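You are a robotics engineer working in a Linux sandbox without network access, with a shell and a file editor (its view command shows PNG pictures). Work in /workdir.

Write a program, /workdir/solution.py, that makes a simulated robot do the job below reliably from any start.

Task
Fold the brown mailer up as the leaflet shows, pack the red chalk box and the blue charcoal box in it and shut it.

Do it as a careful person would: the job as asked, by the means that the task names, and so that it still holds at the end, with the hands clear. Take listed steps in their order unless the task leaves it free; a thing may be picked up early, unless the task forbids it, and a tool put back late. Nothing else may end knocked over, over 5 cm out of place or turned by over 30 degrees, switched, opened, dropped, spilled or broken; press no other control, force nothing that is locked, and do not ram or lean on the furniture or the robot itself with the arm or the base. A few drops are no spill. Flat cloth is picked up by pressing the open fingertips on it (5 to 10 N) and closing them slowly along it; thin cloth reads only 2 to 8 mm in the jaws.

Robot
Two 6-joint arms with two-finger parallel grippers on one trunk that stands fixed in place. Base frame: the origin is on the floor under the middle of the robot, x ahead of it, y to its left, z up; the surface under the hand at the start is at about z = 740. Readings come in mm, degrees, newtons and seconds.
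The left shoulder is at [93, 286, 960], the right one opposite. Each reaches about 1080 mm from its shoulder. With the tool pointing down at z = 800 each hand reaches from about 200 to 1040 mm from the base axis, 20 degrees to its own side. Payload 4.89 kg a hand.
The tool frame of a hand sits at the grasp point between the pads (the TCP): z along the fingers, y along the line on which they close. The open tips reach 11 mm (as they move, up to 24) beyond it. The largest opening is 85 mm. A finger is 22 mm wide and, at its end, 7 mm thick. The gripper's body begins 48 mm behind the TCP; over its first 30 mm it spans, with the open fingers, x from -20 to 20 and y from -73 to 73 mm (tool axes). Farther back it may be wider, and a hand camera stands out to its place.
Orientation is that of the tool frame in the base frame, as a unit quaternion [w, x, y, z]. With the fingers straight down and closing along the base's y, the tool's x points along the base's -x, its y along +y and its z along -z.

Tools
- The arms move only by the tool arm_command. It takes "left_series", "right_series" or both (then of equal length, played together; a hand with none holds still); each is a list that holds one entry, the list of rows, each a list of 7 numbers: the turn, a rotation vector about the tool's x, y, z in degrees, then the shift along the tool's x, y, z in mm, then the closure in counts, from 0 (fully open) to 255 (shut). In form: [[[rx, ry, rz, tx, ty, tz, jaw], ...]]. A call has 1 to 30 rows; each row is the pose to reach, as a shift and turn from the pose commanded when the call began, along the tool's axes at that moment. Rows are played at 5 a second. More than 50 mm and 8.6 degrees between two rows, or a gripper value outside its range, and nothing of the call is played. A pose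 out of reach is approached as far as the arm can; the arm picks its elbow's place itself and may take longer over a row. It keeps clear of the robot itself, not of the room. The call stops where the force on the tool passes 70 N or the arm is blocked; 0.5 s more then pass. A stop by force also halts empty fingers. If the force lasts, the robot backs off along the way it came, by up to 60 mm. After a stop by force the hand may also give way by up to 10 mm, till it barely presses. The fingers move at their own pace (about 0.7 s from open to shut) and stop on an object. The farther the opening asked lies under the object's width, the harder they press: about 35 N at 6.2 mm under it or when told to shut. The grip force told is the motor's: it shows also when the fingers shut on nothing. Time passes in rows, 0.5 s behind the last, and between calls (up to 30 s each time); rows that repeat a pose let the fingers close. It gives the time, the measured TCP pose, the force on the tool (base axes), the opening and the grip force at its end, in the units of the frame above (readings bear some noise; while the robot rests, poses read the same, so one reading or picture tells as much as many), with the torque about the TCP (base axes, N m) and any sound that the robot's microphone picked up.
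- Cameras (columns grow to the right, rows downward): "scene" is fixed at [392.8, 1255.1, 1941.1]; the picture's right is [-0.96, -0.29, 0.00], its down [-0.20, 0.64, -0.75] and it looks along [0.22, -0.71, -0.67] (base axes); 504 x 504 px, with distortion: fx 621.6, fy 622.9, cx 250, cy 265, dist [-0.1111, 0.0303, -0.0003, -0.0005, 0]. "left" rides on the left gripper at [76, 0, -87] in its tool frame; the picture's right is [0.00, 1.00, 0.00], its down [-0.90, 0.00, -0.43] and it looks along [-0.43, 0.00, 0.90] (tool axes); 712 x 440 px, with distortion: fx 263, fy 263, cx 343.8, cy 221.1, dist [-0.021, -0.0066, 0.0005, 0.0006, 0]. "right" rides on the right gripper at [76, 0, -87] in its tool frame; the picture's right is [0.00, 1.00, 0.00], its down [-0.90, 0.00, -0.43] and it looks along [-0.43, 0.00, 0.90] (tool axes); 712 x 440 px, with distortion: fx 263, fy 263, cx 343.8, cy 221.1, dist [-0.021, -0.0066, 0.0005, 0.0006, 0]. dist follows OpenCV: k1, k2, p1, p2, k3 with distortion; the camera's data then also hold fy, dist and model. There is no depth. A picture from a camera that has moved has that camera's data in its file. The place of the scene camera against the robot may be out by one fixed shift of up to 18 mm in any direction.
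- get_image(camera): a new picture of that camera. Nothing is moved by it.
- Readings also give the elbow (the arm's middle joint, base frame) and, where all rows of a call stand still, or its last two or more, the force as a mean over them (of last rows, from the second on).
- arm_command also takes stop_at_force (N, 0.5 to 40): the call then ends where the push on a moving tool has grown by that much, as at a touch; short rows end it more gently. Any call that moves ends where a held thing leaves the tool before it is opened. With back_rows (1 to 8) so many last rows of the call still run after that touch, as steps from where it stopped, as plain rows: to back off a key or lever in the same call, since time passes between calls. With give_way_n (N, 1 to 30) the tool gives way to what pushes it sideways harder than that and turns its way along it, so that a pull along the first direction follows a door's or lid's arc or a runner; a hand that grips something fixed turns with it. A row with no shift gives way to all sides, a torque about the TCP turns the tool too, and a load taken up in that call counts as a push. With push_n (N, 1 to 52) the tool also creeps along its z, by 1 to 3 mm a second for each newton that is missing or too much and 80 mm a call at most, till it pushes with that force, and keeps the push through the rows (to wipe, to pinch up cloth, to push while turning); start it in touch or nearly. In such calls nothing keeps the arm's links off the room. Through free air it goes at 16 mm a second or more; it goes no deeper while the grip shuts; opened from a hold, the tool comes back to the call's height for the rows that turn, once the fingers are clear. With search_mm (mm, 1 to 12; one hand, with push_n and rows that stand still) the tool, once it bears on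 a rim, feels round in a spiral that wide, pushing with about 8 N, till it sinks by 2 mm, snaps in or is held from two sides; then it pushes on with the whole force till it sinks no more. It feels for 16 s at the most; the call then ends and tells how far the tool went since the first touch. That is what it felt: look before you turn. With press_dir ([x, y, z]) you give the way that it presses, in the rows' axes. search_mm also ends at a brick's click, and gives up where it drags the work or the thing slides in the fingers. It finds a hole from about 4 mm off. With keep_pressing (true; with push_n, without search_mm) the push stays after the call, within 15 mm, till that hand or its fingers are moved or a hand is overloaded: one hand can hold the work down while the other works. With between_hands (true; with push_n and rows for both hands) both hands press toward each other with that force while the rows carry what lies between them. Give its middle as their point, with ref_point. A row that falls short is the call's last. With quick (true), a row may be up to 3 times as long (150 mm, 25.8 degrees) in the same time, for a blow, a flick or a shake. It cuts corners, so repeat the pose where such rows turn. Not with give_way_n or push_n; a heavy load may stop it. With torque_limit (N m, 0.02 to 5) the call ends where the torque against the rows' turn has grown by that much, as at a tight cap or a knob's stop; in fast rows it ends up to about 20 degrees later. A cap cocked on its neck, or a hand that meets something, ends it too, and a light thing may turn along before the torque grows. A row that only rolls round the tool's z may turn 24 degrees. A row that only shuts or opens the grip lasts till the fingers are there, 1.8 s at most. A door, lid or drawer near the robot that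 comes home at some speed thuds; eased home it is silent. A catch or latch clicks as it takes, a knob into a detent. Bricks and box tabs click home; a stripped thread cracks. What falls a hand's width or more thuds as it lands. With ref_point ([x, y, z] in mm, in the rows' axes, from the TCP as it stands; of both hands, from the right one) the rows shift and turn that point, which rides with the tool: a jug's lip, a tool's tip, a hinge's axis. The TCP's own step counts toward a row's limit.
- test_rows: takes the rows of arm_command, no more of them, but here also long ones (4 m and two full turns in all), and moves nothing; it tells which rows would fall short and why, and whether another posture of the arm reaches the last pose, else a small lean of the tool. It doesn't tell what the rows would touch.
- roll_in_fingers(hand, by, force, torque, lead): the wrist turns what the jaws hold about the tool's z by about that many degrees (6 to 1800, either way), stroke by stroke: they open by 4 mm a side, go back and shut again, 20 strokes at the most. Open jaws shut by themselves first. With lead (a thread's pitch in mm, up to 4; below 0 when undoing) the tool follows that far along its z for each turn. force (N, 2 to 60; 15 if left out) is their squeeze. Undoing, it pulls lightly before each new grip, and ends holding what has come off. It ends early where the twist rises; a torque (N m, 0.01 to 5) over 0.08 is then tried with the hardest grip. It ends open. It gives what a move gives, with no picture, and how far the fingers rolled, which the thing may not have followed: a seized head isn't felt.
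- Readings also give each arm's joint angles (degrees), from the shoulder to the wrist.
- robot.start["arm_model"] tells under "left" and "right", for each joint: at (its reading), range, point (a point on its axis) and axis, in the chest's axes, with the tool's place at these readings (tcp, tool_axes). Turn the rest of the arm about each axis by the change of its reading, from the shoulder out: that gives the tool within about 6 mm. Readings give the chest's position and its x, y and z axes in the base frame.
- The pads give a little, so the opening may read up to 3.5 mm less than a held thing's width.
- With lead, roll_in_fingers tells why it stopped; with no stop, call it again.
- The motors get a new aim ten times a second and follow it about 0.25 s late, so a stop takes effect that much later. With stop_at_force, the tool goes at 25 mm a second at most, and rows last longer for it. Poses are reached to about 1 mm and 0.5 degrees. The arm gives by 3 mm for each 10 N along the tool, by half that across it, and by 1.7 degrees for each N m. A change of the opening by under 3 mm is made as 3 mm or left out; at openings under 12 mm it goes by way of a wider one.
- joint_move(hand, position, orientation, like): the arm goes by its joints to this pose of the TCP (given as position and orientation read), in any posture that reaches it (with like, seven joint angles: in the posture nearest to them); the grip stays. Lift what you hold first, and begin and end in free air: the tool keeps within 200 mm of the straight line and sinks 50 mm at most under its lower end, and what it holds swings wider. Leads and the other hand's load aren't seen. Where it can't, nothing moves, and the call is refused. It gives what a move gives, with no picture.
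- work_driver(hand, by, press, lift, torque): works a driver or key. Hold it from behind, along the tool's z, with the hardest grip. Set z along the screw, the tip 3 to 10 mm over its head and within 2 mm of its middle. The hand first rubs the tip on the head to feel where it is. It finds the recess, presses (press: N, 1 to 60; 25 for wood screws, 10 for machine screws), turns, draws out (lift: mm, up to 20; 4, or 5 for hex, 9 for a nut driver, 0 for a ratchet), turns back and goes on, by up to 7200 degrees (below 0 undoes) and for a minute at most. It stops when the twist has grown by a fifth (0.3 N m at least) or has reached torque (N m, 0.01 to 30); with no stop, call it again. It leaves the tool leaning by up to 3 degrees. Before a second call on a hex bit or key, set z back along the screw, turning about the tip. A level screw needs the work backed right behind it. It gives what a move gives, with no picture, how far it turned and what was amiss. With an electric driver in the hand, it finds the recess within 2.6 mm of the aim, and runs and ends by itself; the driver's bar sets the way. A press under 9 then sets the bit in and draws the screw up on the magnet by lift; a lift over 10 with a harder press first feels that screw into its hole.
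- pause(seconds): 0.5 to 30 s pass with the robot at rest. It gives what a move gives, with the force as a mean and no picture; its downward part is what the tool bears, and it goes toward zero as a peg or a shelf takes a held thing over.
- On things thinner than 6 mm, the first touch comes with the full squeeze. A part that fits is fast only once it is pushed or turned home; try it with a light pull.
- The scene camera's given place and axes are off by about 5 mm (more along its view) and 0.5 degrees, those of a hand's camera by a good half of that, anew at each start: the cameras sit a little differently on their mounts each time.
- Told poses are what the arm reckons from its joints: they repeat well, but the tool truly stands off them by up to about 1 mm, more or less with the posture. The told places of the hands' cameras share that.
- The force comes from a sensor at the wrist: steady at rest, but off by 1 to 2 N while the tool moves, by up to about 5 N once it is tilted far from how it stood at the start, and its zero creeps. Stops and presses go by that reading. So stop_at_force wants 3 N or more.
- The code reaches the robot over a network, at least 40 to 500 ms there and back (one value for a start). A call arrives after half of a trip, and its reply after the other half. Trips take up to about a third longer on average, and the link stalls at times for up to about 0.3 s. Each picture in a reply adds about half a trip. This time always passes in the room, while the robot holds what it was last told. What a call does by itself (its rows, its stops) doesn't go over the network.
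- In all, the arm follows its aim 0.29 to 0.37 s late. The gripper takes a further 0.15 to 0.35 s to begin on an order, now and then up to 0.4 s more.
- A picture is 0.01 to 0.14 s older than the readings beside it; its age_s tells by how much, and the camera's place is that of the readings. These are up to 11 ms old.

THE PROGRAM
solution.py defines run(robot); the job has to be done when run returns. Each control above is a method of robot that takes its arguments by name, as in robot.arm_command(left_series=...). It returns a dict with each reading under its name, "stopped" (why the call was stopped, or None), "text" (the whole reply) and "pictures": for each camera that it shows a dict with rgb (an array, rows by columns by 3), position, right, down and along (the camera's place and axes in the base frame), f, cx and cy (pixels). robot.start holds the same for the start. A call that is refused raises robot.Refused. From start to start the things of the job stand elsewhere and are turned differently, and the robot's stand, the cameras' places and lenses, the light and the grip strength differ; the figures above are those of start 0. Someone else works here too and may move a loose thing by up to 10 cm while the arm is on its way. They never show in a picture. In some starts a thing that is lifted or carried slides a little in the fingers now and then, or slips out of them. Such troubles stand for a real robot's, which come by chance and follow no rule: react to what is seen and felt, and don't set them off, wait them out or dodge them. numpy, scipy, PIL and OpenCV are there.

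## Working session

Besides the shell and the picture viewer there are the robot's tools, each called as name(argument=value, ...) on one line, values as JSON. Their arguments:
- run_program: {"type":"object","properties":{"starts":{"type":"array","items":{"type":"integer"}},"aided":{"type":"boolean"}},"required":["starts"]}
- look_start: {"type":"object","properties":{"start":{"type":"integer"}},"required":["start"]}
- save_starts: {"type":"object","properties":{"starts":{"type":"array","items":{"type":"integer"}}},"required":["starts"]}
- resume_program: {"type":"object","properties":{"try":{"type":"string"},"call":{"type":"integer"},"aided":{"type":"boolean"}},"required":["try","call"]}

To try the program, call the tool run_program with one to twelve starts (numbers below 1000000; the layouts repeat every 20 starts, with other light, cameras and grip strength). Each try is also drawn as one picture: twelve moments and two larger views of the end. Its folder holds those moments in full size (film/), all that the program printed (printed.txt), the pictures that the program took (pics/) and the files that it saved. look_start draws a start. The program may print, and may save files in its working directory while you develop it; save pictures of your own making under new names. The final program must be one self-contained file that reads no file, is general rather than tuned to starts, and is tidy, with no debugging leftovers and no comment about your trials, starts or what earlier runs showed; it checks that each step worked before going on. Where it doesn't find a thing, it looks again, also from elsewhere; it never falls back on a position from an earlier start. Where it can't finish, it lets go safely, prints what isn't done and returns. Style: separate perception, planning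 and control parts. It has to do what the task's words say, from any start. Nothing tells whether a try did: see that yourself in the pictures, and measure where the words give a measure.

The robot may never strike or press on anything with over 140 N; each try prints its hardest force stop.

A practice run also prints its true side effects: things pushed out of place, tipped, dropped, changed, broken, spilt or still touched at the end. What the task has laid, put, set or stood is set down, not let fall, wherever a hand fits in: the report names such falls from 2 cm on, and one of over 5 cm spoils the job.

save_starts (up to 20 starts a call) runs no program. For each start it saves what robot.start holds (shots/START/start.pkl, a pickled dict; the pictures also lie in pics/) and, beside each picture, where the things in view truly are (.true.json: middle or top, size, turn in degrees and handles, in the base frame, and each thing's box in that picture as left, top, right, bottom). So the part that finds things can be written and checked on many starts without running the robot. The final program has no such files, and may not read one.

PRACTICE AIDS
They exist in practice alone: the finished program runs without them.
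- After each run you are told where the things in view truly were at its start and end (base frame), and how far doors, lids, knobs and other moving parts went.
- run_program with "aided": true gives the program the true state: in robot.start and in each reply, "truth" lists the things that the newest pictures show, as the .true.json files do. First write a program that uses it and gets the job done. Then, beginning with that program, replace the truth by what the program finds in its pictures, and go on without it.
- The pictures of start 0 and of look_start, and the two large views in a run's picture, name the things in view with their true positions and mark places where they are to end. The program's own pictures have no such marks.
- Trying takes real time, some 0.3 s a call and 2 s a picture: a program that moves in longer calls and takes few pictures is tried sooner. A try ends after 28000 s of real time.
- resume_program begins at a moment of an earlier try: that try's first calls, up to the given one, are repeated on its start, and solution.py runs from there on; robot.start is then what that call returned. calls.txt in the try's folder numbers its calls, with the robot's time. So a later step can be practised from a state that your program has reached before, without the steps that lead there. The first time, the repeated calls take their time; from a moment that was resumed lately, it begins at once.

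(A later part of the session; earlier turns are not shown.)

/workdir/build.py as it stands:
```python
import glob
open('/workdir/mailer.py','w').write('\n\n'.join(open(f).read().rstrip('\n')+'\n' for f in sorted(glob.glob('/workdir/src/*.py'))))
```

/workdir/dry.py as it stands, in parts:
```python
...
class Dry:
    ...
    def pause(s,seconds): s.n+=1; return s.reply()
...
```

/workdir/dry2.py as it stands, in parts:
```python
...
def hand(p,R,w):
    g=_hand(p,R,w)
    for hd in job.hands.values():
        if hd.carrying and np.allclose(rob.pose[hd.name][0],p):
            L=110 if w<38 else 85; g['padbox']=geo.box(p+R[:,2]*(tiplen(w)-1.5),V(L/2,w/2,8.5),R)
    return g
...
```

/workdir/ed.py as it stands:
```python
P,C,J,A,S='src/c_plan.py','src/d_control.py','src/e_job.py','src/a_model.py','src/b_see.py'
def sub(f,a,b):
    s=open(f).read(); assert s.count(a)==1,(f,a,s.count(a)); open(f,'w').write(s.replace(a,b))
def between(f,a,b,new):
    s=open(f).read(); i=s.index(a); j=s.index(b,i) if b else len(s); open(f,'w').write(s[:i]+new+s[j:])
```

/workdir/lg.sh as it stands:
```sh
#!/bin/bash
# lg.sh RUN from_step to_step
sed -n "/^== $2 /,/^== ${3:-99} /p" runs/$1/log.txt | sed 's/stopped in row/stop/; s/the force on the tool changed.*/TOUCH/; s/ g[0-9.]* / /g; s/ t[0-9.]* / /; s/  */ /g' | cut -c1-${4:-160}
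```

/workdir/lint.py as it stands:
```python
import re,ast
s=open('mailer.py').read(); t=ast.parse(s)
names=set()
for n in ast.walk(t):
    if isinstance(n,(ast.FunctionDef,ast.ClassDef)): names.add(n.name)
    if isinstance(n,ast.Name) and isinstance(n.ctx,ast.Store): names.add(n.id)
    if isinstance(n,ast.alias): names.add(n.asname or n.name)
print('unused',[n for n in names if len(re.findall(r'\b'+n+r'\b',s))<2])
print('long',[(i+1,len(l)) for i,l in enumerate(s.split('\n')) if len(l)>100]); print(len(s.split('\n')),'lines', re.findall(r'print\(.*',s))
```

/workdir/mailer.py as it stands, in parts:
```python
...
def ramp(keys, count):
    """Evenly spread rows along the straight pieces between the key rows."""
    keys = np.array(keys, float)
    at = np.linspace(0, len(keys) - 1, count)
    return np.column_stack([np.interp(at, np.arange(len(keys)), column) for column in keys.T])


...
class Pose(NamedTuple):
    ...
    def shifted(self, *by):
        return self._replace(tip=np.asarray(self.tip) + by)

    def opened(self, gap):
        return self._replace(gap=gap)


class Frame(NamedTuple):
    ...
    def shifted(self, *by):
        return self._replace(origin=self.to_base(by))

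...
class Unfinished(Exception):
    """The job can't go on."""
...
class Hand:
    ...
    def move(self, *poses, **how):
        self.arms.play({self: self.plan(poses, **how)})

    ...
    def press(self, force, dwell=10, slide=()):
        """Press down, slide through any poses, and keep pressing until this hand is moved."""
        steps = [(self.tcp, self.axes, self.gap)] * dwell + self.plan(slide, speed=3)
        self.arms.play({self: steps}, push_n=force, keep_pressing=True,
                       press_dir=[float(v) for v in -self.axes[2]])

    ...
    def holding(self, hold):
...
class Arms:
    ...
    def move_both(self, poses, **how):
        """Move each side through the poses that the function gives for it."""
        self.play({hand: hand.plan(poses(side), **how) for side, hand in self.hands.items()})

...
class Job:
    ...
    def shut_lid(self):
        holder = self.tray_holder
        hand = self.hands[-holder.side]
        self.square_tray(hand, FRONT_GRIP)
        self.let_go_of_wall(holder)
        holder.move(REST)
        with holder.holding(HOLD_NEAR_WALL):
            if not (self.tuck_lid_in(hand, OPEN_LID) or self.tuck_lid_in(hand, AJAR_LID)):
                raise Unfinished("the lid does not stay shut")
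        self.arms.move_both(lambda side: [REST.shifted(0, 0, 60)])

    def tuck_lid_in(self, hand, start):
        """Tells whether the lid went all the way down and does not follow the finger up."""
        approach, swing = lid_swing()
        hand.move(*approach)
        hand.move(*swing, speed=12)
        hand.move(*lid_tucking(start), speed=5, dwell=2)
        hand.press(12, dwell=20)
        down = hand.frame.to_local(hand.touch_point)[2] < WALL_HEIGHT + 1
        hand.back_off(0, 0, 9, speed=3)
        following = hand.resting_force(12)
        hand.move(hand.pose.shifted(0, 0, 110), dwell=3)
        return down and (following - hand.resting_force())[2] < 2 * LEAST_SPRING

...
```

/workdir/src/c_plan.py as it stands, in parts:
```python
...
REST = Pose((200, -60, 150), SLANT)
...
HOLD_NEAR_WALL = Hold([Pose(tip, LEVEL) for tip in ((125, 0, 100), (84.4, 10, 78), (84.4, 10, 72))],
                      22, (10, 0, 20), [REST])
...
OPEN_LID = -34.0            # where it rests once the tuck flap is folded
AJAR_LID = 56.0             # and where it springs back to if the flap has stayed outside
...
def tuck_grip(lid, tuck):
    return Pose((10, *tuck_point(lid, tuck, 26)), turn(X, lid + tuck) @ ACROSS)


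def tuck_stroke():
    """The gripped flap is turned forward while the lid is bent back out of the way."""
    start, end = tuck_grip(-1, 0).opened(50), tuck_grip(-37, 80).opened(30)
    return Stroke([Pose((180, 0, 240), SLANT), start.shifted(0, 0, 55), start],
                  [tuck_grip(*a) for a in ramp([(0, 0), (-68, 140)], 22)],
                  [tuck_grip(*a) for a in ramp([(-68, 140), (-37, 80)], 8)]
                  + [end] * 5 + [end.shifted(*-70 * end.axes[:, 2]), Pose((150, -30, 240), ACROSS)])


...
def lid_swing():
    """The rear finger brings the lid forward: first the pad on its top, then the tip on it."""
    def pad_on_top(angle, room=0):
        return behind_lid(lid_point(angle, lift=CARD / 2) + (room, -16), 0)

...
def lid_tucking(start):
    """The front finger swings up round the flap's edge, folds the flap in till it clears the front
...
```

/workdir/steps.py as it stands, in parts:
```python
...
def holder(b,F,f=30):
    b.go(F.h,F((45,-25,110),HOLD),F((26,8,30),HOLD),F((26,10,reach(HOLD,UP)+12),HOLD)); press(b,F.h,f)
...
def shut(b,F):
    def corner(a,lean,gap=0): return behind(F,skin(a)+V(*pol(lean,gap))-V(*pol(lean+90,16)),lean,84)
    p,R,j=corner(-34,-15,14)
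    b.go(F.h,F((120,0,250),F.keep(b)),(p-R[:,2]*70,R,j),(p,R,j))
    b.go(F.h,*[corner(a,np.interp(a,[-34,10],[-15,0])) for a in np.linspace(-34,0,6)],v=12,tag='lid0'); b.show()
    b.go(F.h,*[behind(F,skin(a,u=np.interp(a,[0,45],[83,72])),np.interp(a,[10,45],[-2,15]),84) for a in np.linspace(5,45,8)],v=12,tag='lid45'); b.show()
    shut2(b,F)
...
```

```bash
cd /workdir && ls runs | tail -30; for r in runs/073* runs/074*; do echo "--- $r"; ./lg.sh $(basename $r) 12 99 200 | tail -16; done
```

```text
057_start21
058_start21
059_start21
060_start21
061_start18
062_start24
062_start25
062_start26
062_start29
062_start31
062_start41
063_start25
064_start25
065_start25
066_start25
067_start41
068_start41
069_start41
070_start41
071_start41
072_start25
073_start12
073_start14
073_start25
073_start41
073_start45
073_start58
074_start21
074_start25
074_start47
--- runs/073_start12
#293 tuck_lid_in.back_off r:F[ 0.3 -0.8 -0.5] w47.9 | 
#294 tuck_lid_in.grip r:F[ 0.5 -0.4 -0.4] w47.9 | 
#295 shut_lid.tuck_lid_in r:F[ 0.1 -0.5 -1.3] w47.9 | tuck=89 
#296 shut_lid.tuck_lid_in r:F[-0.3 -0.4 -0.7] w84.0 | 
#297 shut_lid.tuck_lid_in r:F[ 0.6 -0.6 -0.6] w84.0 | 
#298 shut_lid.tuck_lid_in r:F[-0.1 0.3 -0.6] w64.0 | 
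#299 shut_lid.tuck_lid_in r:F[ 0.2 -0.4 -0.8] w38.1 | lid=90 
#300 shut_lid.tuck_lid_in r:F[-0.3 -0.4 -0.2] w47.9 | 
#301 tuck_lid_in.press r:F[ 1.9 0.6 11.9] w49.7 | lid=92 tuck=88 
#302 tuck_lid_in.back_off r:F[ 0.5 0. -0.9] w47.9 | lid=91 
#303 tuck_lid_in.grip r:F[ 0.3 0.2 -1.3] w47.9 | 
#304 shut_lid.tuck_lid_in r:F[-0.2 0. -1. ] w47.9 | 
#305 holding.back_off l:F[ 1.7 4.8 -2. ] w0.0 | lbe=89 
#306 shut_lid.holding l:F[ 1.6 3.8 -1.7] w0.0 | 
#307 shut_lid.move_both l:F[ 2.1 4. -1.8] w0.0 r:F[ 2. -0.1 0.7] w0.0 | 
END B=91 F=89 M=(0,0,1,0,0) blue=(-6,31,11,0,0) lbe=89 lfe=89 lid=91 lin=90 lout=90 ltop=89 lwing=91 rbe=89 red=(13,-11,11,0,0) rfe=89 rin=88 rout=90 rtop=91 rwing=96 tuck=88
--- runs/073_start14
#283 shut_lid.holding l:F[ 3.3 7.6 -1.4] w0.0 | 
#284 holding.found l:F[ 3.3 7. -1.3] w0.0 | 
#285 found.press l:F[-2.4 8. 22.5] w0.0 | M=(0,0,1,0,0) lbe=90 lfe=90 
#286 shut_lid.tuck_lid_in r:F[-0.3 -0.1 0.5] w84.1 | blue=(-4,32,11,-1,0) 
#287 shut_lid.tuck_lid_in r:F[1.8 0.8 1.6] w84.4 | B=91 blue=(-4,32,11,0,0) lid=40 red=(14,-10,11,0,0) 
#288 shut_lid.tuck_lid_in r:F[1. 0.3 2. ] w56.3 | lid=42 
#289 shut_lid.tuck_lid_in r:F[ 0. -0.1 0.4] w44.1 | lid=76 tuck=101 
#290 shut_lid.tuck_lid_in r:F[1.4 0.7 1.6] w48.1 | F=89 lid=86 tuck=93 
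#291 tuck_lid_in.press r:F[ 1. -0.9 11.8] w49.3 | lid=92 tuck=88 
#292 tuck_lid_in.back_off r:F[-0.2 0.4 -0.4] w47.6 | lid=91 
#293 tuck_lid_in.grip r:F[-0.5 0.5 -0.4] w47.6 | lfe=89 
#294 shut_lid.tuck_lid_in r:F[ 0. 0.3 -0.4] w47.6 | 
#295 holding.back_off l:F[ 3.6 7. -1.7] w0.0 | lbe=89 
#296 shut_lid.holding l:F[ 3.2 4.8 -1.2] w0.0 | 
#297 shut_lid.move_both l:F[ 3.2 5.3 -1.4] w0.0 r:F[ 1. -0.7 -1. ] w0.0 | 
END B=91 F=89 M=(0,0,1,0,0) blue=(-4,32,11,0,0) lbe=89 lfe=89 lid=91 lin=90 lout=90 ltop=89 lwing=91 rbe=89 red=(14,-10,11,0,0) rfe=89 rin=89 rout=90 rtop=91 rwing=91 tuck=88
--- runs/073_start25
#298 shut_lid.holding l:F[ 0.9 -0.9 -1.7] w0.0 | 
#299 holding.found l:F[ 0.8 -1.2 -1.5] w0.0 | 
#300 found.press l:F[-5.2 -1.5 22.1] w0.0 | M=(0,1,1,0,0) lbe=90 lfe=90 
#301 shut_lid.tuck_lid_in r:F[ 0. -0.3 0.2] w84.0 | 
#302 shut_lid.tuck_lid_in r:F[1.3 0. 3. ] w84.7 | lid=40 tuck=68 
#303 shut_lid.tuck_lid_in r:F[1.5 0.2 0.3] w56.2 | B=91 lid=42 tuck=73 
#304 shut_lid.tuck_lid_in r:F[1.1 1.5 2.2] w42.9 | lfe=89 lid=76 tuck=101 
#305 shut_lid.tuck_lid_in r:F[ 2.2 -0.8 3.2] w50.0 | F=89 lid=86 tuck=93 
#306 tuck_lid_in.press r:F[ 1.3 0.3 12.6] w50.7 | lid=91 tuck=88 
#307 tuck_lid_in.back_off r:F[0. 0.1 0.1] w49.2 | 
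#308 tuck_lid_in.grip r:F[ 0.2 -0.5 0.1] w49.2 | 
#309 shut_lid.tuck_lid_in r:F[-0.1 0.5 -0.2] w49.2 | red=(13,-10,11,-1,0) 
#310 holding.back_off l:F[ 0.9 -1.4 -2.2] w0.0 | lbe=89 
#311 shut_lid.holding l:F[ 0.2 -1.2 -1.4] w0.0 | 
#312 shut_lid.move_both l:F[ 0.4 -1. -1.9] w0.0 r:F[ 0.1 -0.5 0.4] w0.0 | rbe=90 
END B=91 F=89 M=(0,1,1,0,0) blue=(-7,32,11,1,0) lbe=89 lfe=89 lid=91 lin=90 lout=90 ltop=89 lwing=92 rbe=90 red=(13,-10,11,-1,0) rfe=89 rin=88 rout=90 rtop=92 rwing=99 tuck=88
--- runs/073_start41
#289 shut_lid.holding l:F[-2.5 -0.2 1.8] w0.0 | 
#290 holding.found l:F[-3. -0.2 2. ] w0.0 | 
#291 found.press l:F[-7.6 0.1 20.7] w0.0 | lbe=90 lfe=90 
#292 shut_lid.tuck_lid_in r:F[-0.5 -0.1 0.1] w83.6 | red=(15,-11,11,1,0) 
#293 shut_lid.tuck_lid_in r:F[0.1 0.1 2.6] w84.5 | lid=40 
#294 shut_lid.tuck_lid_in r:F[0.7 0.3 0.9] w57.6 | B=91 lid=42 red=(15,-12,11,1,0) 
#295 shut_lid.tuck_lid_in r:F[0.9 0.1 1.4] w42.5 | blue=(6,32,11,180,0) lid=77 red=(15,-12,11,0,0) tuck=100 
#296 shut_lid.tuck_lid_in r:F[1.5 0.1 2.7] w50.4 | F=89 lid=87 tuck=93 
#297 tuck_lid_in.press r:F[ 0.8 -2.7 11.6] w51.3 | lid=91 tuck=88 
#298 tuck_lid_in.back_off r:F[-0.4 0.1 -0.2] w49.9 | tuck=89 
#299 tuck_lid_in.grip r:F[-0.8 0.1 -0.4] w49.9 | 
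#300 shut_lid.tuck_lid_in r:F[-1. 0.2 -0.5] w49.9 | red=(15,-11,11,0,0) 
#301 holding.back_off l:F[-2.5 -0.4 2. ] w0.0 | lbe=89 lfe=89 lid=90 red=(15,-12,11,0,0) 
#302 shut_lid.holding l:F[-2. -0.7 1.4] w0.0 | 
#303 shut_lid.move_both l:F[-1.8 -0.3 1. ] w0.0 r:F[-1.6 0.3 -3.2] w0.0 | rbe=90 
END B=91 F=89 M=(1,0,1,0,0) blue=(6,32,11,180,0) lbe=89 lfe=89 lid=90 lin=90 lout=90 ltop=90 lwing=94 rbe=90 red=(15,-12,11,0,0) rfe=89 rin=88 rout=90 rtop=91 rwing=97 tuck=89
--- runs/073_start45
#285 shut_lid.holding l:F[0.1 1.6 0.2] w0.0 | 
#286 holding.found l:F[-0.2 0.4 1.1] w0.0 | 
#287 found.press l:F[-5. 1.5 21.6] w0.0 | lbe=90 lfe=90 
#288 shut_lid.tuck_lid_in r:F[-0.1 0.4 -0.5] w83.9 | 
#289 shut_lid.tuck_lid_in r:F[0.6 0.7 1.9] w84.2 | B=91 blue=(-4,31,11,0,0) lid=40 
#290 shut_lid.tuck_lid_in r:F[1.7 1. 0.5] w56.6 | lid=43 
#291 shut_lid.tuck_lid_in r:F[-0.7 0.9 0.4] w43.7 | blue=(-4,32,11,0,0) lid=77 tuck=100 
#292 shut_lid.tuck_lid_in r:F[-0.5 0.7 0.7] w49.9 | F=89 M=(1,0,1,0,0) lid=87 tuck=93 
#293 tuck_lid_in.press r:F[ 1.2 -1.8 12.1] w49.1 | lid=92 tuck=88 
#294 tuck_lid_in.back_off r:F[ 0.2 0.6 -1.6] w48.0 | lid=91 
#295 tuck_lid_in.grip r:F[ 0. 0.6 -1.6] w48.0 | 
#296 shut_lid.tuck_lid_in r:F[-0.5 0.8 -1.8] w48.0 | 
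#297 holding.back_off l:F[0.5 0.9 0.4] w0.0 | lbe=89 lfe=89 
#298 shut_lid.holding l:F[0.2 0.3 0.5] w0.0 | 
#299 shut_lid.move_both l:F[-0.2 0.9 0.1] w0.0 r:F[0.4 2.4 0. ] w0.0 | 
END B=91 F=89 M=(1,0,1,0,0) blue=(-4,32,11,0,0) lbe=89 lfe=89 lid=91 lin=89 lout=90 ltop=90 lwing=94 rbe=89 red=(12,-11,11,0,0) rfe=89 rin=89 rout=90 rtop=90 rwing=94 tuck=88
--- runs/073_start58
#286 shut_lid.holding l:F[-4.3 -1.4 -1.3] w0.0 | 
#287 holding.found l:F[-3.3 -1.2 -1.2] w0.0 | 
#288 found.press l:F[-10.2 -1. 21.1] w0.0 | blue=(-3,32,11,180,0) lbe=90 lfe=90 
#289 shut_lid.tuck_lid_in r:F[-0.6 1. 0. ] w84.1 | 
#290 shut_lid.tuck_lid_in r:F[0.2 1.1 1.9] w84.4 | blue=(-3,31,11,180,0) lid=40 
#291 shut_lid.tuck_lid_in r:F[0.8 0.7 1.3] w57.7 | B=91 lid=42 
#292 shut_lid.tuck_lid_in r:F[0.7 0.6 2. ] w42.0 | lid=77 tuck=100 
#293 shut_lid.tuck_lid_in r:F[1. 0.8 2.3] w47.6 | F=89 blue=(-3,32,11,180,0) lid=87 tuck=93 
#294 tuck_lid_in.press r:F[ 0.4 -1.9 11.6] w49.3 | lid=92 red=(8,-10,11,179,0) tuck=88 
#295 tuck_lid_in.back_off r:F[-0.5 1.3 0. ] w48.1 | lid=91 
#296 tuck_lid_in.grip r:F[-0.4 1.3 -0.2] w48.1 | M=(1,0,1,0,0) red=(9,-10,11,179,0) 
#297 shut_lid.tuck_lid_in r:F[-0.9 0.9 -0.2] w48.1 | blue=(-2,32,11,180,0) 
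#298 holding.back_off l:F[-3.3 -1.7 -1.3] w0.0 | M=(0,0,1,0,0) blue=(-3,32,11,180,0) lbe=89 lfe=89 red=(8,-10,11,179,0) 
#299 shut_lid.holding l:F[-3.5 -0.9 -0.3] w0.0 | 
#300 shut_lid.move_both l:F[-2.7 -1. -0.9] w0.0 r:F[-1.9 0.4 -1.6] w0.0 | 
END B=91 F=89 M=(0,0,1,0,0) blue=(-3,32,11,180,0) lbe=89 lfe=89 lid=91 lin=89 lout=90 ltop=90 lwing=95 rbe=89 red=(8,-10,11,179,0) rfe=89 rin=89 rout=90 rtop=90 rwing=97 tuck=88
--- runs/074_start21
#317 holding.found l:F[-1.4 -0.8 -0.5] w0.0 | stops so far: 1, the hardest at 70 N
#318 found.press l:F[-6.9 -0.6 22.1] w0.0 | lwing=89 stops so far: 1, the hardest at 70 N
#319 shut_lid.tuck_lid_in r:F[-1.1 -0.2 -0.1] w84.0 | stops so far: 1, the hardest at 70 N
#320 shut_lid.tuck_lid_in r:F[ 0.2 -1.3 2.4] w84.8 | lbe=90 lid=40 stops so far: 1, the hardest at 70 N
#321 shut_lid.tuck_lid_in r:F[ 1.2 -0.2 0.4] w56.3 | B=91 M=(2,0,0,0,0) lid=42 stops so far: 1, the hardest at 70 N
#322 shut_lid.tuck_lid_in r:F[-0.7 -1.5 0.9] w43.2 | lid=76 tuck=101 stops so far: 1, the hardest at 70 N
#323 shut_lid.tuck_lid_in r:F[ 0.4 -0.4 2.3] w50.9 | F=89 lid=86 tuck=93 stops so far: 1, the hardest at 70 N
#324 tuck_lid_in.press r:F[ 0.5 -3. 11.7] w49.6 | M=(1,0,0,0,0) lid=91 tuck=88 stops so far: 1, the hardest at 70 N
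#325 tuck_lid_in.back_off r:F[-0.7 -0.5 0. ] w48.0 | tuck=89 stops so far: 1, the hardest at 70 N
#326 resting_force.grip r:F[-0.8 -0.4 0. ] w48.0 | M=(2,0,0,0,0) stops so far: 1, the hardest at 70 N
#327 shut_lid.tuck_lid_in r:F[-0.7 -0.7 -0.5] w48.0 | lid=90 stops so far: 1, the hardest at 70 N
#328 resting_force.grip r:F[-0.8 -0.7 -0.5] w48.0 | tuck=90 stops so far: 1, the hardest at 70 N
#329 holding.back_off l:F[-1.1 -1.1 -1.7] w0.0 | M=(1,0,0,0,0) lid=89 stops so far: 1, the hardest at 70 N
#330 shut_lid.holding l:F[-1.2 0.1 -1.8] w0.0 | stops so far: 1, the hardest at 70 N
#331 shut_lid.move_both l:F[-0.7 -0.3 -2.4] w0.0 r:F[-1.9 0.5 0.1] w0.0 | rbe=90 stops so far: 1, the hardest at 70 N
END B=91 F=89 M=(1,0,0,0,0) blue=(3,32,10,-180,0) lbe=90 lfe=89 lid=89 lin=91 lout=90 ltop=89 lwing=89 rbe=90 red=(8,-11,10,0,0) rfe=89 rin=88 rout=90 rtop=91 rwing=93 tuck=90
--- runs/074_start25
#328 holding.found l:F[ 1. -1.8 -1.2] w0.0 | 
#329 found.press l:F[-6.3 -2.2 22. ] w0.0 | M=(1,1,2,0,0) blue=(-6,33,12,-1,0) red=(12,-10,12,0,0) 
#330 shut_lid.tuck_lid_in r:F[ 0.6 -0.5 0.4] w83.6 | M=(1,1,1,0,0) blue=(-6,33,11,-1,0) lbe=90 lfe=90 red=(12,-10,11,0,0) 
#331 shut_lid.tuck_lid_in r:F[ 1.4 -0.3 3.4] w84.4 | blue=(-6,33,11,0,0) lfe=89 lid=40 
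#332 shut_lid.tuck_lid_in r:F[ 2.1 -0.5 0.8] w56.2 | B=91 blue=(-6,33,11,-1,0) lid=43 
#333 shut_lid.tuck_lid_in r:F[-0.1 -0.6 2.5] w43.7 | M=(1,1,1,-1,0) lid=76 tuck=101 
#334 shut_lid.tuck_lid_in r:F[ 2.3 -0.1 2.7] w47.7 | F=89 lid=86 tuck=93 
#335 tuck_lid_in.press r:F[ 1.2 -0.6 12.1] w48.8 | lid=91 tuck=88 
#336 tuck_lid_in.back_off r:F[-0.3 0. 0.3] w50.0 | blue=(-5,33,11,-1,0) 
#337 resting_force.grip r:F[-0.2 0.1 0. ] w50.0 | 
#338 shut_lid.tuck_lid_in r:F[ 0. -0.6 0.3] w50.0 | tuck=89 
#339 resting_force.grip r:F[-0.2 -0.2 0.1] w50.0 | 
#340 holding.back_off l:F[ 0.6 -2. -2.4] w0.0 | M=(0,1,1,-1,0) blue=(-6,33,11,-1,0) lbe=89 
#341 shut_lid.holding l:F[ 0.4 -1.1 -1.4] w0.0 | 
#342 shut_lid.move_both l:F[ 0. -1.2 -1.8] w0.0 r:F[ 0.7 -0.5 -0.3] w0.0 | rbe=90 
END B=91 F=89 M=(0,1,1,-1,0) blue=(-6,33,11,-1,0) lbe=89 lfe=89 lid=91 lin=90 lout=90 ltop=89 lwing=90 rbe=90 red=(12,-10,11,0,0) rfe=89 rin=88 rout=90 rtop=91 rwing=93 tuck=89
--- runs/074_start47
#310 holding.found l:F[-0.8 -1. -2. ] w0.0 | 
#311 found.press l:F[-5.5 -1.7 22. ] w0.0 | M=(1,0,2,0,0) blue=(2,31,12,180,0) red=(9,-12,12,180,0) 
#312 shut_lid.tuck_lid_in r:F[-0.3 0.4 0.5] w84.0 | M=(1,0,1,0,0) blue=(2,31,11,180,0) red=(9,-12,11,180,0) 
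#313 shut_lid.tuck_lid_in r:F[0.7 1.1 3.2] w85.1 | B=91 lbe=90 lfe=90 lid=40 
#314 shut_lid.tuck_lid_in r:F[1.2 1.1 1.6] w57.8 | lid=42 
#315 shut_lid.tuck_lid_in r:F[-1.4 1.1 2.7] w35.7 | lid=68 tuck=105 stop 23 (right hand): the held thing left the tool; the commanded pose is now the measured one
#316 shut_lid.tuck_lid_in r:F[1.8 0.6 2.5] w49.0 | F=89 lid=86 tuck=94 
#317 tuck_lid_in.press r:F[ 1.3 0. 11.1] w50.2 | lid=91 tuck=88 
#318 tuck_lid_in.back_off r:F[-0.5 1.1 0.4] w48.3 | tuck=89 
#319 resting_force.grip r:F[-0.5 1.1 0.7] w48.3 | lid=90 red=(9,-11,11,180,0) tuck=90 
#320 shut_lid.tuck_lid_in r:F[-0.5 0.5 -0.1] w48.3 | blue=(2,31,11,179,0) lid=89 
#321 resting_force.grip r:F[-0.5 0.2 -0.3] w48.3 | 
#322 holding.back_off l:F[-0.4 -0.8 -2.7] w0.0 | lbe=89 lfe=89 lid=85 tuck=94 
#323 shut_lid.holding l:F[-0.3 -0.6 -1.8] w0.0 | 
#324 shut_lid.move_both l:F[-0.3 -0.3 -2.2] w0.0 r:F[-0.6 0. -2.4] w0.0 | rbe=90 
END B=91 F=89 M=(1,0,1,0,0) blue=(2,31,11,179,0) lbe=89 lfe=89 lid=85 lin=90 lout=90 ltop=89 lwing=92 rbe=90 red=(9,-11,11,180,0) rfe=89 rin=88 rout=90 rtop=91 rwing=93 tuck=94
```

```bash
cd /workdir
python - <<'E'
from ed import *
sub(P,'''    """The gripped flap is turned forward while the lid is bent back out of the way."""
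    start, end = tuck_grip(-1, 0).opened(50), tuck_grip(-37, 80).opened(30)''','''    """The gripped flap is turned forward while the lid is bent back out of the way. It is left
    well short of square, since its spring against the front wall is what keeps the lid shut."""
    bent, relaxed = (-68, 122), (-37, 70)
    start, end = tuck_grip(-1, 0).opened(50), tuck_grip(*relaxed).opened(30)''')
sub(P,"ramp([(0, 0), (-68, 140)], 22)","ramp([(0, 0), bent], 22)")
sub(P,"ramp([(-68, 140), (-37, 80)], 8)","ramp([bent, relaxed], 8)")
sub(P,"+ (room, -16), 0)","+ (room, -14), 0)")
between(J,"        with holder.holding(HOLD_NEAR_WALL):\n            if not (self.tuck_lid_in","        down = hand.frame",'''        if not any(self.tuck_lid_in(hand, holder, start) for start in (OPEN_LID, AJAR_LID)):
            raise Unfinished("the lid does not stay shut")
        self.arms.move_both(lambda side: [REST.shifted(0, 0, 60)])

    def tuck_lid_in(self, hand, holder, start):
        """Tells whether the lid went all the way down and does not follow the finger up."""
        approach, swing = lid_swing()
        with holder.holding(HOLD_NEAR_WALL):
            hand.move(*approach)
            hand.move(*swing, speed=12)
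            hand.move(*lid_tucking(start), speed=5, dwell=2)
            hand.press(12, dwell=20)
''')
E
python build.py && python lint.py; cat > t.py <<'E'
import dev
def hook(job,k,spy):
    if k==12:
        for _ in range(2):
            spy.pause(seconds=30)
            print({n:x['now'] for n,x in spy.T.items() if n in('lid','tuck flap','front wall','back wall')})
def run(robot): dev.run(robot,resume=('074_start47',9),hook=hook)
E
grep "^== " runs/074_start47/log.txt runs/074_start21/log.txt | tail -18; cat solution.py
```

```text
unused ['run']
long []
1566 lines ['print(points):', 'print(blank):', 'print(blank.to_base(np.vstack(list(folded_panels({}).values()))))', 'print(blank), *(footprint(box_rim(*item)) for item in boxes.items())]', 'print(work.to_base(middle)),', 'print(work.to_base(lane))]', 'print(f"Stopped: {trouble}. Not done: {\', \'.join(name for name, _ in steps[index:])}.")', 'print("The mailer is folded, packed and shut.")']
runs/074_start47/log.txt:== 8 fold the lid's wings (after call 209)
runs/074_start47/log.txt:== 9 fold the tuck flap (after call 239)
runs/074_start47/log.txt:== 10 pack the blue charcoal box (after call 245)
runs/074_start47/log.txt:== 11 pack the red chalk box (after call 274)
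runs/074_start47/log.txt:== 12 shut the lid (after call 298)
runs/074_start21/log.txt:== 0 find the things (after call 0)
runs/074_start21/log.txt:== 1 find the table's edge (after call 3)
runs/074_start21/log.txt:== 2 bring the blank to the edge (after call 21)
runs/074_start21/log.txt:== 3 fold the back wall up (after call 55)
runs/074_start21/log.txt:== 4 fold the front wall up (after call 69)
runs/074_start21/log.txt:== 5 fold the ears in (after call 86)
runs/074_start21/log.txt:== 6 fold the side walls up (after call 117)
runs/074_start21/log.txt:== 7 roll the inner walls down (after call 160)
runs/074_start21/log.txt:== 8 fold the lid's wings (after call 209)
runs/074_start21/log.txt:== 9 fold the tuck flap (after call 239)
runs/074_start21/log.txt:== 10 pack the blue charcoal box (after call 245)
runs/074_start21/log.txt:== 11 pack the red chalk box (after call 281)
runs/074_start21/log.txt:== 12 shut the lid (after call 305)
import sys; sys.path.insert(0,'/workdir')
from t import run
```

resume_program(try="074_start47", call=239, aided=true)

```text
start 47: the program ran to its end; ended at 965 s after 87 calls; force stops 0; side effects: none; picture: runs/075_start47/film.png
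truly, at the start (base frame, mm): brown mailer middle [748.0, 146.0, 741.0], turned -116.0 degrees; red chalk box middle [721.0, -143.0, 748.0], turned 86.0 degrees; brown mailer inside top [752.0, 144.0, 743.0], turned -116.0 degrees; blue charcoal box middle [767.0, 448.0, 748.0], turned 150.0 degrees; brown mailer left front ear middle [725.0, 277.0, 741.0], turned to -0.0 degrees (shut 90.0, open 0.0); brown mailer front wall middle [676.0, 181.0, 741.0], turned to 0.0 degrees (shut 90.0, open 0.0); brown mailer right inner wall middle [668.0, -17.0, 741.0], turned to -0.0 degrees (shut 90.0, open 0.0); brown mailer left inner wall middle [828.0, 308.0, 741.0], turned to -0.0 degrees (shut 90.0, open 0.0); brown mailer left wall top middle [814.0, 280.0, 741.0], turned to -0.0 degrees (shut 90.0, open 0.0); brown mailer left outer wall middle [800.0, 251.0, 741.0], turned to -0.0 degrees (shut 90.0, open 0.0); brown mailer right wall top middle [682.0, 11.0, 741.0], turned to -0.0 degrees (shut 90.0, open 0.0); brown mailer right front ear middle [630.0, 84.0, 741.0], turned to -0.0 degrees (shut 90.0, open 0.0); brown mailer right outer wall middle [696.0, 40.0, 741.0], turned to -0.0 degrees (shut 90.0, open 0.0); brown mailer right back ear middle [772.0, 14.0, 741.0], turned to 0.0 degrees (shut 90.0, open 0.0); brown mailer left back ear middle [867.0, 207.0, 741.0], turned to 0.0 degrees (shut 90.0, open 0.0)
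truly, at the end (base frame, mm): brown mailer middle [674.0, 0.0, 741.0], turned -90.0 degrees; red chalk box middle [662.0, -9.0, 751.0], turned 90.0 degrees; brown mailer inside top [678.0, 0.0, 743.0], turned -90.0 degrees; blue charcoal box middle [704.0, -4.0, 751.0], turned 88.0 degrees; brown mailer left wall top middle [675.0, 85.0, 800.0], turned to 89.4 degrees (shut 90.0, open 0.0); brown mailer right wall top middle [674.0, -86.0, 799.0], turned to 91.0 degrees (shut 90.0, open 0.0); brown mailer left outer wall middle [675.0, 88.0, 771.0], turned to 89.5 degrees (shut 90.0, open 0.0); brown mailer right outer wall middle [674.0, -89.0, 771.0], turned to 89.5 degrees (shut 90.0, open 0.0); brown mailer left lid wing middle [676.0, 76.0, 776.0], turned to 92.1 degrees (shut 90.0, open 0.0); brown mailer right lid wing middle [675.0, -76.0, 776.0], turned to 92.7 degrees (shut 90.0, open 0.0); brown mailer left inner wall middle [675.0, 81.0, 771.0], turned to 89.9 degrees (shut 90.0, open 0.0); brown mailer right inner wall middle [674.0, -82.0, 771.0], turned to 88.3 degrees (shut 90.0, open 0.0); brown mailer lid middle [674.0, 0.0, 797.0], turned to 91.3 degrees (shut 90.0, open 0.0); brown mailer front wall middle [622.0, 0.0, 770.0], turned to 89.1 degrees (shut 90.0, open 0.0); brown mailer tuck flap middle [625.0, 0.0, 769.0], turned to 88.2 degrees (shut 90.0, open 0.0); brown mailer back wall middle [725.0, -1.0, 771.0], turned to 91.3 degrees (shut 90.0, open 0.0)
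truly, parts that move: brown mailer left front ear turns from 90 (shut) to 0 (open) degrees: -0 at the start, -27.1 to 146.2 on the way, 89.4 at the end; brown mailer front wall turns from 90 (shut) to 0 (open) degrees: 0 at the start, -0.4 to 146.2 on the way, 89.1 at the end; brown mailer right inner wall turns from 90 (shut) to 0 (open) degrees: -0 at the start, -0 to 111.1 on the way, 88.3 at the end; brown mailer left inner wall turns from 90 (shut) to 0 (open) degrees: -0 at the start, -0 to 108.5 on the way, 89.9 at the end; brown mailer left wall top turns from 90 (shut) to 0 (open) degrees: -0 at the start, -0 to 98.6 on the way, 89.4 at the end; brown mailer left outer wall turns from 90 (shut) to 0 (open) degrees: -0 at the start, -0 to 90.4 on the way, 89.5 at the end; brown mailer right wall top turns from 90 (shut) to 0 (open) degrees: -0 at the start, -0 to 94.9 on the way, 91 at the end; brown mailer right front ear turns from 90 (shut) to 0 (open) degrees: -0 at the start, -27.1 to 149.6 on the way, 89.4 at the end
{'front wall': 89.1, 'back wall': 91.3, 'lid': 91.3, 'tuck flap': 88.2}
{'front wall': 89.1, 'back wall': 91.3, 'lid': 91.3, 'tuck flap': 88.2}
calls 326 B=91 F=89 M=(0,0,1,0,0) blue=(4,30,11,178,0) lbe=89 lfe=89 lid=91 lin=90 lout=90 ltop=89 lwing=92 rbe=90 red=(9,-12,11,180,0) rfe=89 rin=88 rout=90 rtop=91 rwing=93 tuck=88
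```

```bash
cd /workdir && ./lg.sh 075_start47 9 10 170; ./lg.sh 075_start47 12 99 170 | tail -22
```

```text
== 9 fold the tuck flap (after call 239)
#240 fold_in_grip.gripped l:F[-0.3 0. -0.3] w49.8 | B=89 F=90 M=(-1,1,2,0,0) blue=(-448,93,8,-120,0) lbe=89 lfe=89 lid=-1 lin=88 lout=90 ltop=92 lwing=92 rbe=89 red=(370,
#241 fold_in_grip.gripped l:F[-0.2 0.3 -0.5] w3.0 | lid=0 
#242 resting_force.grip l:F[-0.2 -0.1 -0.7] w3.0 | 
#243 fold_in_grip.stroke l:F[ 0.5 -3.4 4.2] w2.7 | B=88 M=(-1,0,2,0,1) lid=-63 tuck=120 
#244 resting_force.grip l:F[ 0.5 -3. 4. ] w2.7 | 
#245 fold_in_grip.stroke l:F[-0.2 -0.4 -0.4] w0.0 | B=90 M=(-1,1,2,0,1) lid=-35 
 spring 5.70 [-3.4 0.6 4.6]
== 10 pack the blue charcoal box (after call 245)
#306 let_go_of_wall.grip l:F[ 0.4 -1.1 0.9] w31.9 | M=(1,0,1,0,0) blue=(4,30,11,178,0) ltop=89 red=(9,-12,11,180,0) 
#307 shut_lid.let_go_of_wall l:F[ 0.6 -0.6 0.3] w31.9 | 
#308 shut_lid l:F[-0.5 -0.4 -1.8] w0.0 | 
#309 tuck_lid_in.holding l:F[-0.8 -0.6 -2.1] w0.0 | 
#310 holding.found l:F[-1. -0.8 -2.2] w0.0 | 
#311 found.press l:F[-5.2 -2.5 22.2] w0.0 | M=(1,0,2,0,0) blue=(4,30,12,178,0) red=(9,-12,12,180,0) 
#312 shut_lid.tuck_lid_in r:F[0.8 1.1 0.4] w84.0 | 
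#313 shut_lid.tuck_lid_in r:F[0.4 1.4 3.6] w85.1 | B=91 M=(0,0,1,0,0) blue=(4,30,11,178,0) lbe=90 lid=40 red=(9,-12,11,180,0) 
#314 shut_lid.tuck_lid_in r:F[-0.3 1.4 2.2] w57.4 | lid=43 tuck=73 
#315 shut_lid.tuck_lid_in r:F[1.1 2.6 2.5] w43.3 | lid=77 tuck=100 
#316 shut_lid.tuck_lid_in r:F[ 1.9 -0.8 2.5] w47.9 | F=89 lid=87 tuck=92 
#317 tuck_lid_in.press r:F[ 1.2 0.2 11.9] w49.0 | lid=91 tuck=88 
#318 holding.back_off l:F[-0.5 -0.6 -2.9] w0.0 | lbe=89 
#319 tuck_lid_in.holding l:F[-0.4 0. -2.1] w0.0 | 
#320 tuck_lid_in.back_off r:F[ 0.3 0.5 -0.1] w50.2 | 
#321 resting_force.grip r:F[ 0.2 0.4 -0.3] w50.2 | 
#322 shut_lid.tuck_lid_in r:F[ 0.4 1.1 -0.2] w50.5 | 
#323 resting_force.grip r:F[ 0. 1.1 -0.1] w50.5 | 
#324 shut_lid.move_both l:F[-0.5 -0.1 -2. ] w0.0 r:F[-1. 0.1 -2.1] w0.0 | rbe=90 
#325 | {'seconds': 30}
#326 | {'seconds': 30}
END B=91 F=89 M=(0,0,1,0,0) blue=(4,30,11,178,0) lbe=89 lfe=89 lid=91 lin=90 lout=90 ltop=89 lwing=92 rbe=90 red=(9,-12,11,180,0) rfe=89 rin=88 rout=90 rtop=91 rwing=93 t
```

View /workdir/runs/075_start47/film.png

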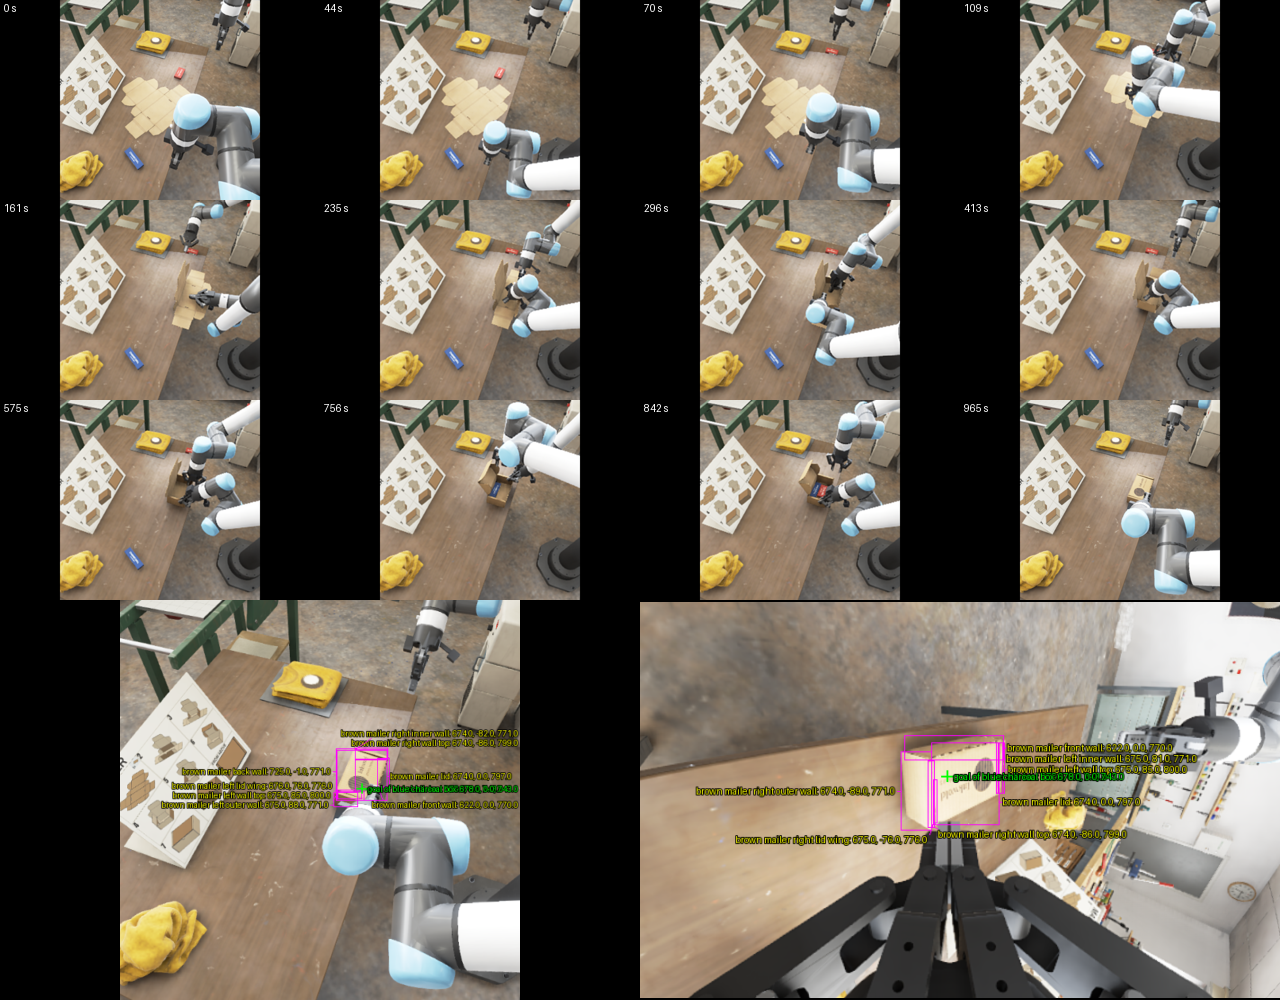

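```bash
cd /workdir && grep -n "tuck=" runs/075_start47/log.txt | grep -o "^[0-9]*:#[0-9]*\|tuck=[0-9]*" | paste - - ; ./lg.sh 074_start21 4 5 230; for r in runs/073* runs/074*; do echo $r; ./lg.sh $(basename $r) 4 5 200 | grep -A3 "fold.stroke\|fold.<\|stroke " | grep "F=" | head -3; done
```

```text
5:#243	tuck=120
15:#251	tuck=69
80:#314	tuck=73
81:#315	tuck=100
82:#316	tuck=92
83:#317	tuck=88
tuck=88	
== 4 fold the front wall up (after call 69)
#70 fold_front_wall.holding l:F[-0.7 0.3 -0.7] w0.0 | 
#71 holding.found l:F[-0.6 0.8 -0.6] w0.0 | B=80 
#72 found.press l:F[-9.8 4.5 35.8] w0.0 | B=79 M=(0,0,0,0,0) 
#73 fold.stroke r:F[-1.2 -2.9 0.2] w0.0 | 
#74 resting_force.grip r:F[-1.1 -3. 0.5] w0.0 | 
#75 fold.stroke r:F[-2.3 -1.4 4.7] w0.0 | F=138 M=(0,3,0,2,0) lfe=-9 rfe=-9 stops so far: 1, the hardest at 70 N stop 23 (left hand): the force on the tool passed its limit at 70 N (the readings are from after the
#76 steady.press l:F[-7.7 5.4 35.2] w0.0 | F=137 lfe=-6 rfe=-6 stops so far: 1, the hardest at 70 N
#77 fold.stroke r:F[-2. 0.4 11.3] w0.0 | F=142 M=(1,3,0,2,0) lfe=-13 rfe=-13 stops so far: 1, the hardest at 70 N
#78 resting_force.grip r:F[-3.1 0.2 9.6] w0.0 | F=143 lfe=-18 rfe=-18 stops so far: 1, the hardest at 70 N
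#79 fold.stroke r:F[-1.7 -0.1 0.7] w0.0 | F=83 lfe=-5 rfe=-5 stops so far: 1, the hardest at 70 N
 spring 10.19 [-3. -1.9 9.6]
#80 holding.back_off l:F[-0.3 0.5 -1.8] w0.0 | B=78 M=(0,1,0,2,0) stops so far: 1, the hardest at 70 N
#81 fold_front_wall.holding l:F[-0.2 0.2 -2.3] w0.0 | stops so far: 1, the hardest at 70 N
#82 fold_front_wall.square_tray r:F[-0.3 -0.6 0.7] w32.0 | stops so far: 1, the hardest at 70 N
#83 fold_front_wall.square_tray r:F[-0.4 -1. 0.4] w2.9 | F=82 M=(2,-1,1,0,0) stops so far: 1, the hardest at 70 N
#84 fold_front_wall.square_tray r:F[-0.4 -0.7 0.9] w32.0 | stops so far: 1, the hardest at 70 N
#85 fold_front_wall.square_tray r:F[-0.6 -0.9 0.6] w32.0 | stops so far: 1, the hardest at 70 N
#86 fold_front_wall r:F[-1.9 0.5 0.8] w0.0 | stops so far: 1, the hardest at 70 N
== 5 fold the ears in (after call 86)
runs/073_start12
#64 fold.stroke r:F[-7.3 0.2 8.3] w0.0 | F=143 M=(0,4,1,2,0) lfe=-15 rfe=-15 
#65 stroke.grip r:F[-5.7 0.7 6.5] w0.0 | F=144 M=(0,5,1,2,0) lfe=-22 rfe=-22 
#66 fold.stroke r:F[2.5 0.4 1.2] w0.0 | F=82 M=(1,5,1,2,0) lfe=-8 rfe=-8 
runs/073_start14
#64 fold.stroke r:F[-6.3 0.1 9.7] w0.0 | F=143 M=(0,3,1,2,0) lfe=-16 rfe=-16 
#65 stroke.grip r:F[-3.6 1.4 7.3] w0.0 | F=144 lfe=-22 rfe=-22 
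#66 fold.stroke r:F[ 0.4 -0.7 -0.6] w0.0 | F=83 lfe=-9 rfe=-9 
runs/073_start25
#74 fold.stroke r:F[-8.4 0.1 10.9] w0.0 | F=144 M=(1,2,1,1,0) lfe=-20 rfe=-20 
#75 stroke.grip r:F[-6. 0.6 8. ] w0.0 | F=146 lfe=-27 rfe=-27 
#76 fold.stroke r:F[0.8 0.1 0.2] w0.0 | F=84 lfe=-11 rfe=-11 
runs/073_start41
#64 fold.stroke r:F[-10.4 -0.3 9.8] w0.0 | F=144 M=(0,4,1,1,0) lfe=-18 rfe=-18 
#65 stroke.grip r:F[-7.2 0.4 7. ] w0.0 | F=146 lfe=-26 rfe=-26 
#66 fold.stroke r:F[-1. -0.1 -2.7] w0.0 | F=83 M=(0,5,1,1,0) lfe=-10 rfe=-10 
runs/073_start45
#64 fold.stroke r:F[-9.4 0.5 10.4] w0.0 | F=144 M=(-1,1,1,0,0) lfe=-20 rfe=-20 
#65 stroke.grip r:F[-6.4 0.6 7.2] w0.0 | F=146 lfe=-28 rfe=-28 
#66 fold.stroke r:F[0.5 1.3 0.7] w0.0 | F=84 lfe=-12 rfe=-12 
runs/073_start58
#64 fold.stroke r:F[-10.4 -2.5 11.2] w0.0 | F=148 M=(0,-3,1,-1,0) lfe=-28 rfe=-28 
#65 stroke.grip r:F[-6.7 -1.5 7. ] w0.0 | F=151 lfe=-44 rfe=-44 
#66 fold.stroke r:F[-1.5 -0.4 -1. ] w0.0 | F=86 lfe=-21 rfe=-21 
runs/074_start21
#75 fold.stroke r:F[-2.3 -1.4 4.7] w0.0 | F=138 M=(0,3,0,2,0) lfe=-9 rfe=-9 stops so far: 1, the hardest at 70 N stop 23 (left hand): the force on the tool passed its limit at 70 N (the readings are f
#76 steady.press l:F[-7.7 5.4 35.2] w0.0 | F=137 lfe=-6 rfe=-6 stops so far: 1, the hardest at 70 N
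#77 fold.stroke r:F[-2. 0.4 11.3] w0.0 | F=142 M=(1,3,0,2,0) lfe=-13 rfe=-13 stops so far: 1, the hardest at 70 N
runs/074_start25
#93 fold.stroke r:F[-10. -1.5 11.3] w0.0 | F=145 lfe=-21 rfe=-21 
#94 resting_force.grip r:F[-6.6 -1.2 8.5] w0.0 | F=147 lfe=-28 rfe=-28 
#95 fold.stroke r:F[0.3 0.4 0.5] w0.0 | F=84 M=(0,4,1,-1,0) lfe=-12 rfe=-12 
runs/074_start47
#79 fold.stroke r:F[-9.8 -0.6 11.1] w0.0 | F=144 M=(0,2,1,1,0) lfe=-19 rfe=-19 
#80 resting_force.grip r:F[-6.5 0.1 8.6] w0.0 | F=146 lfe=-27 rfe=-27 
#81 fold.stroke r:F[-0.7 -0.9 -1.4] w0.0 | F=84 lfe=-11 rfe=-11 
```

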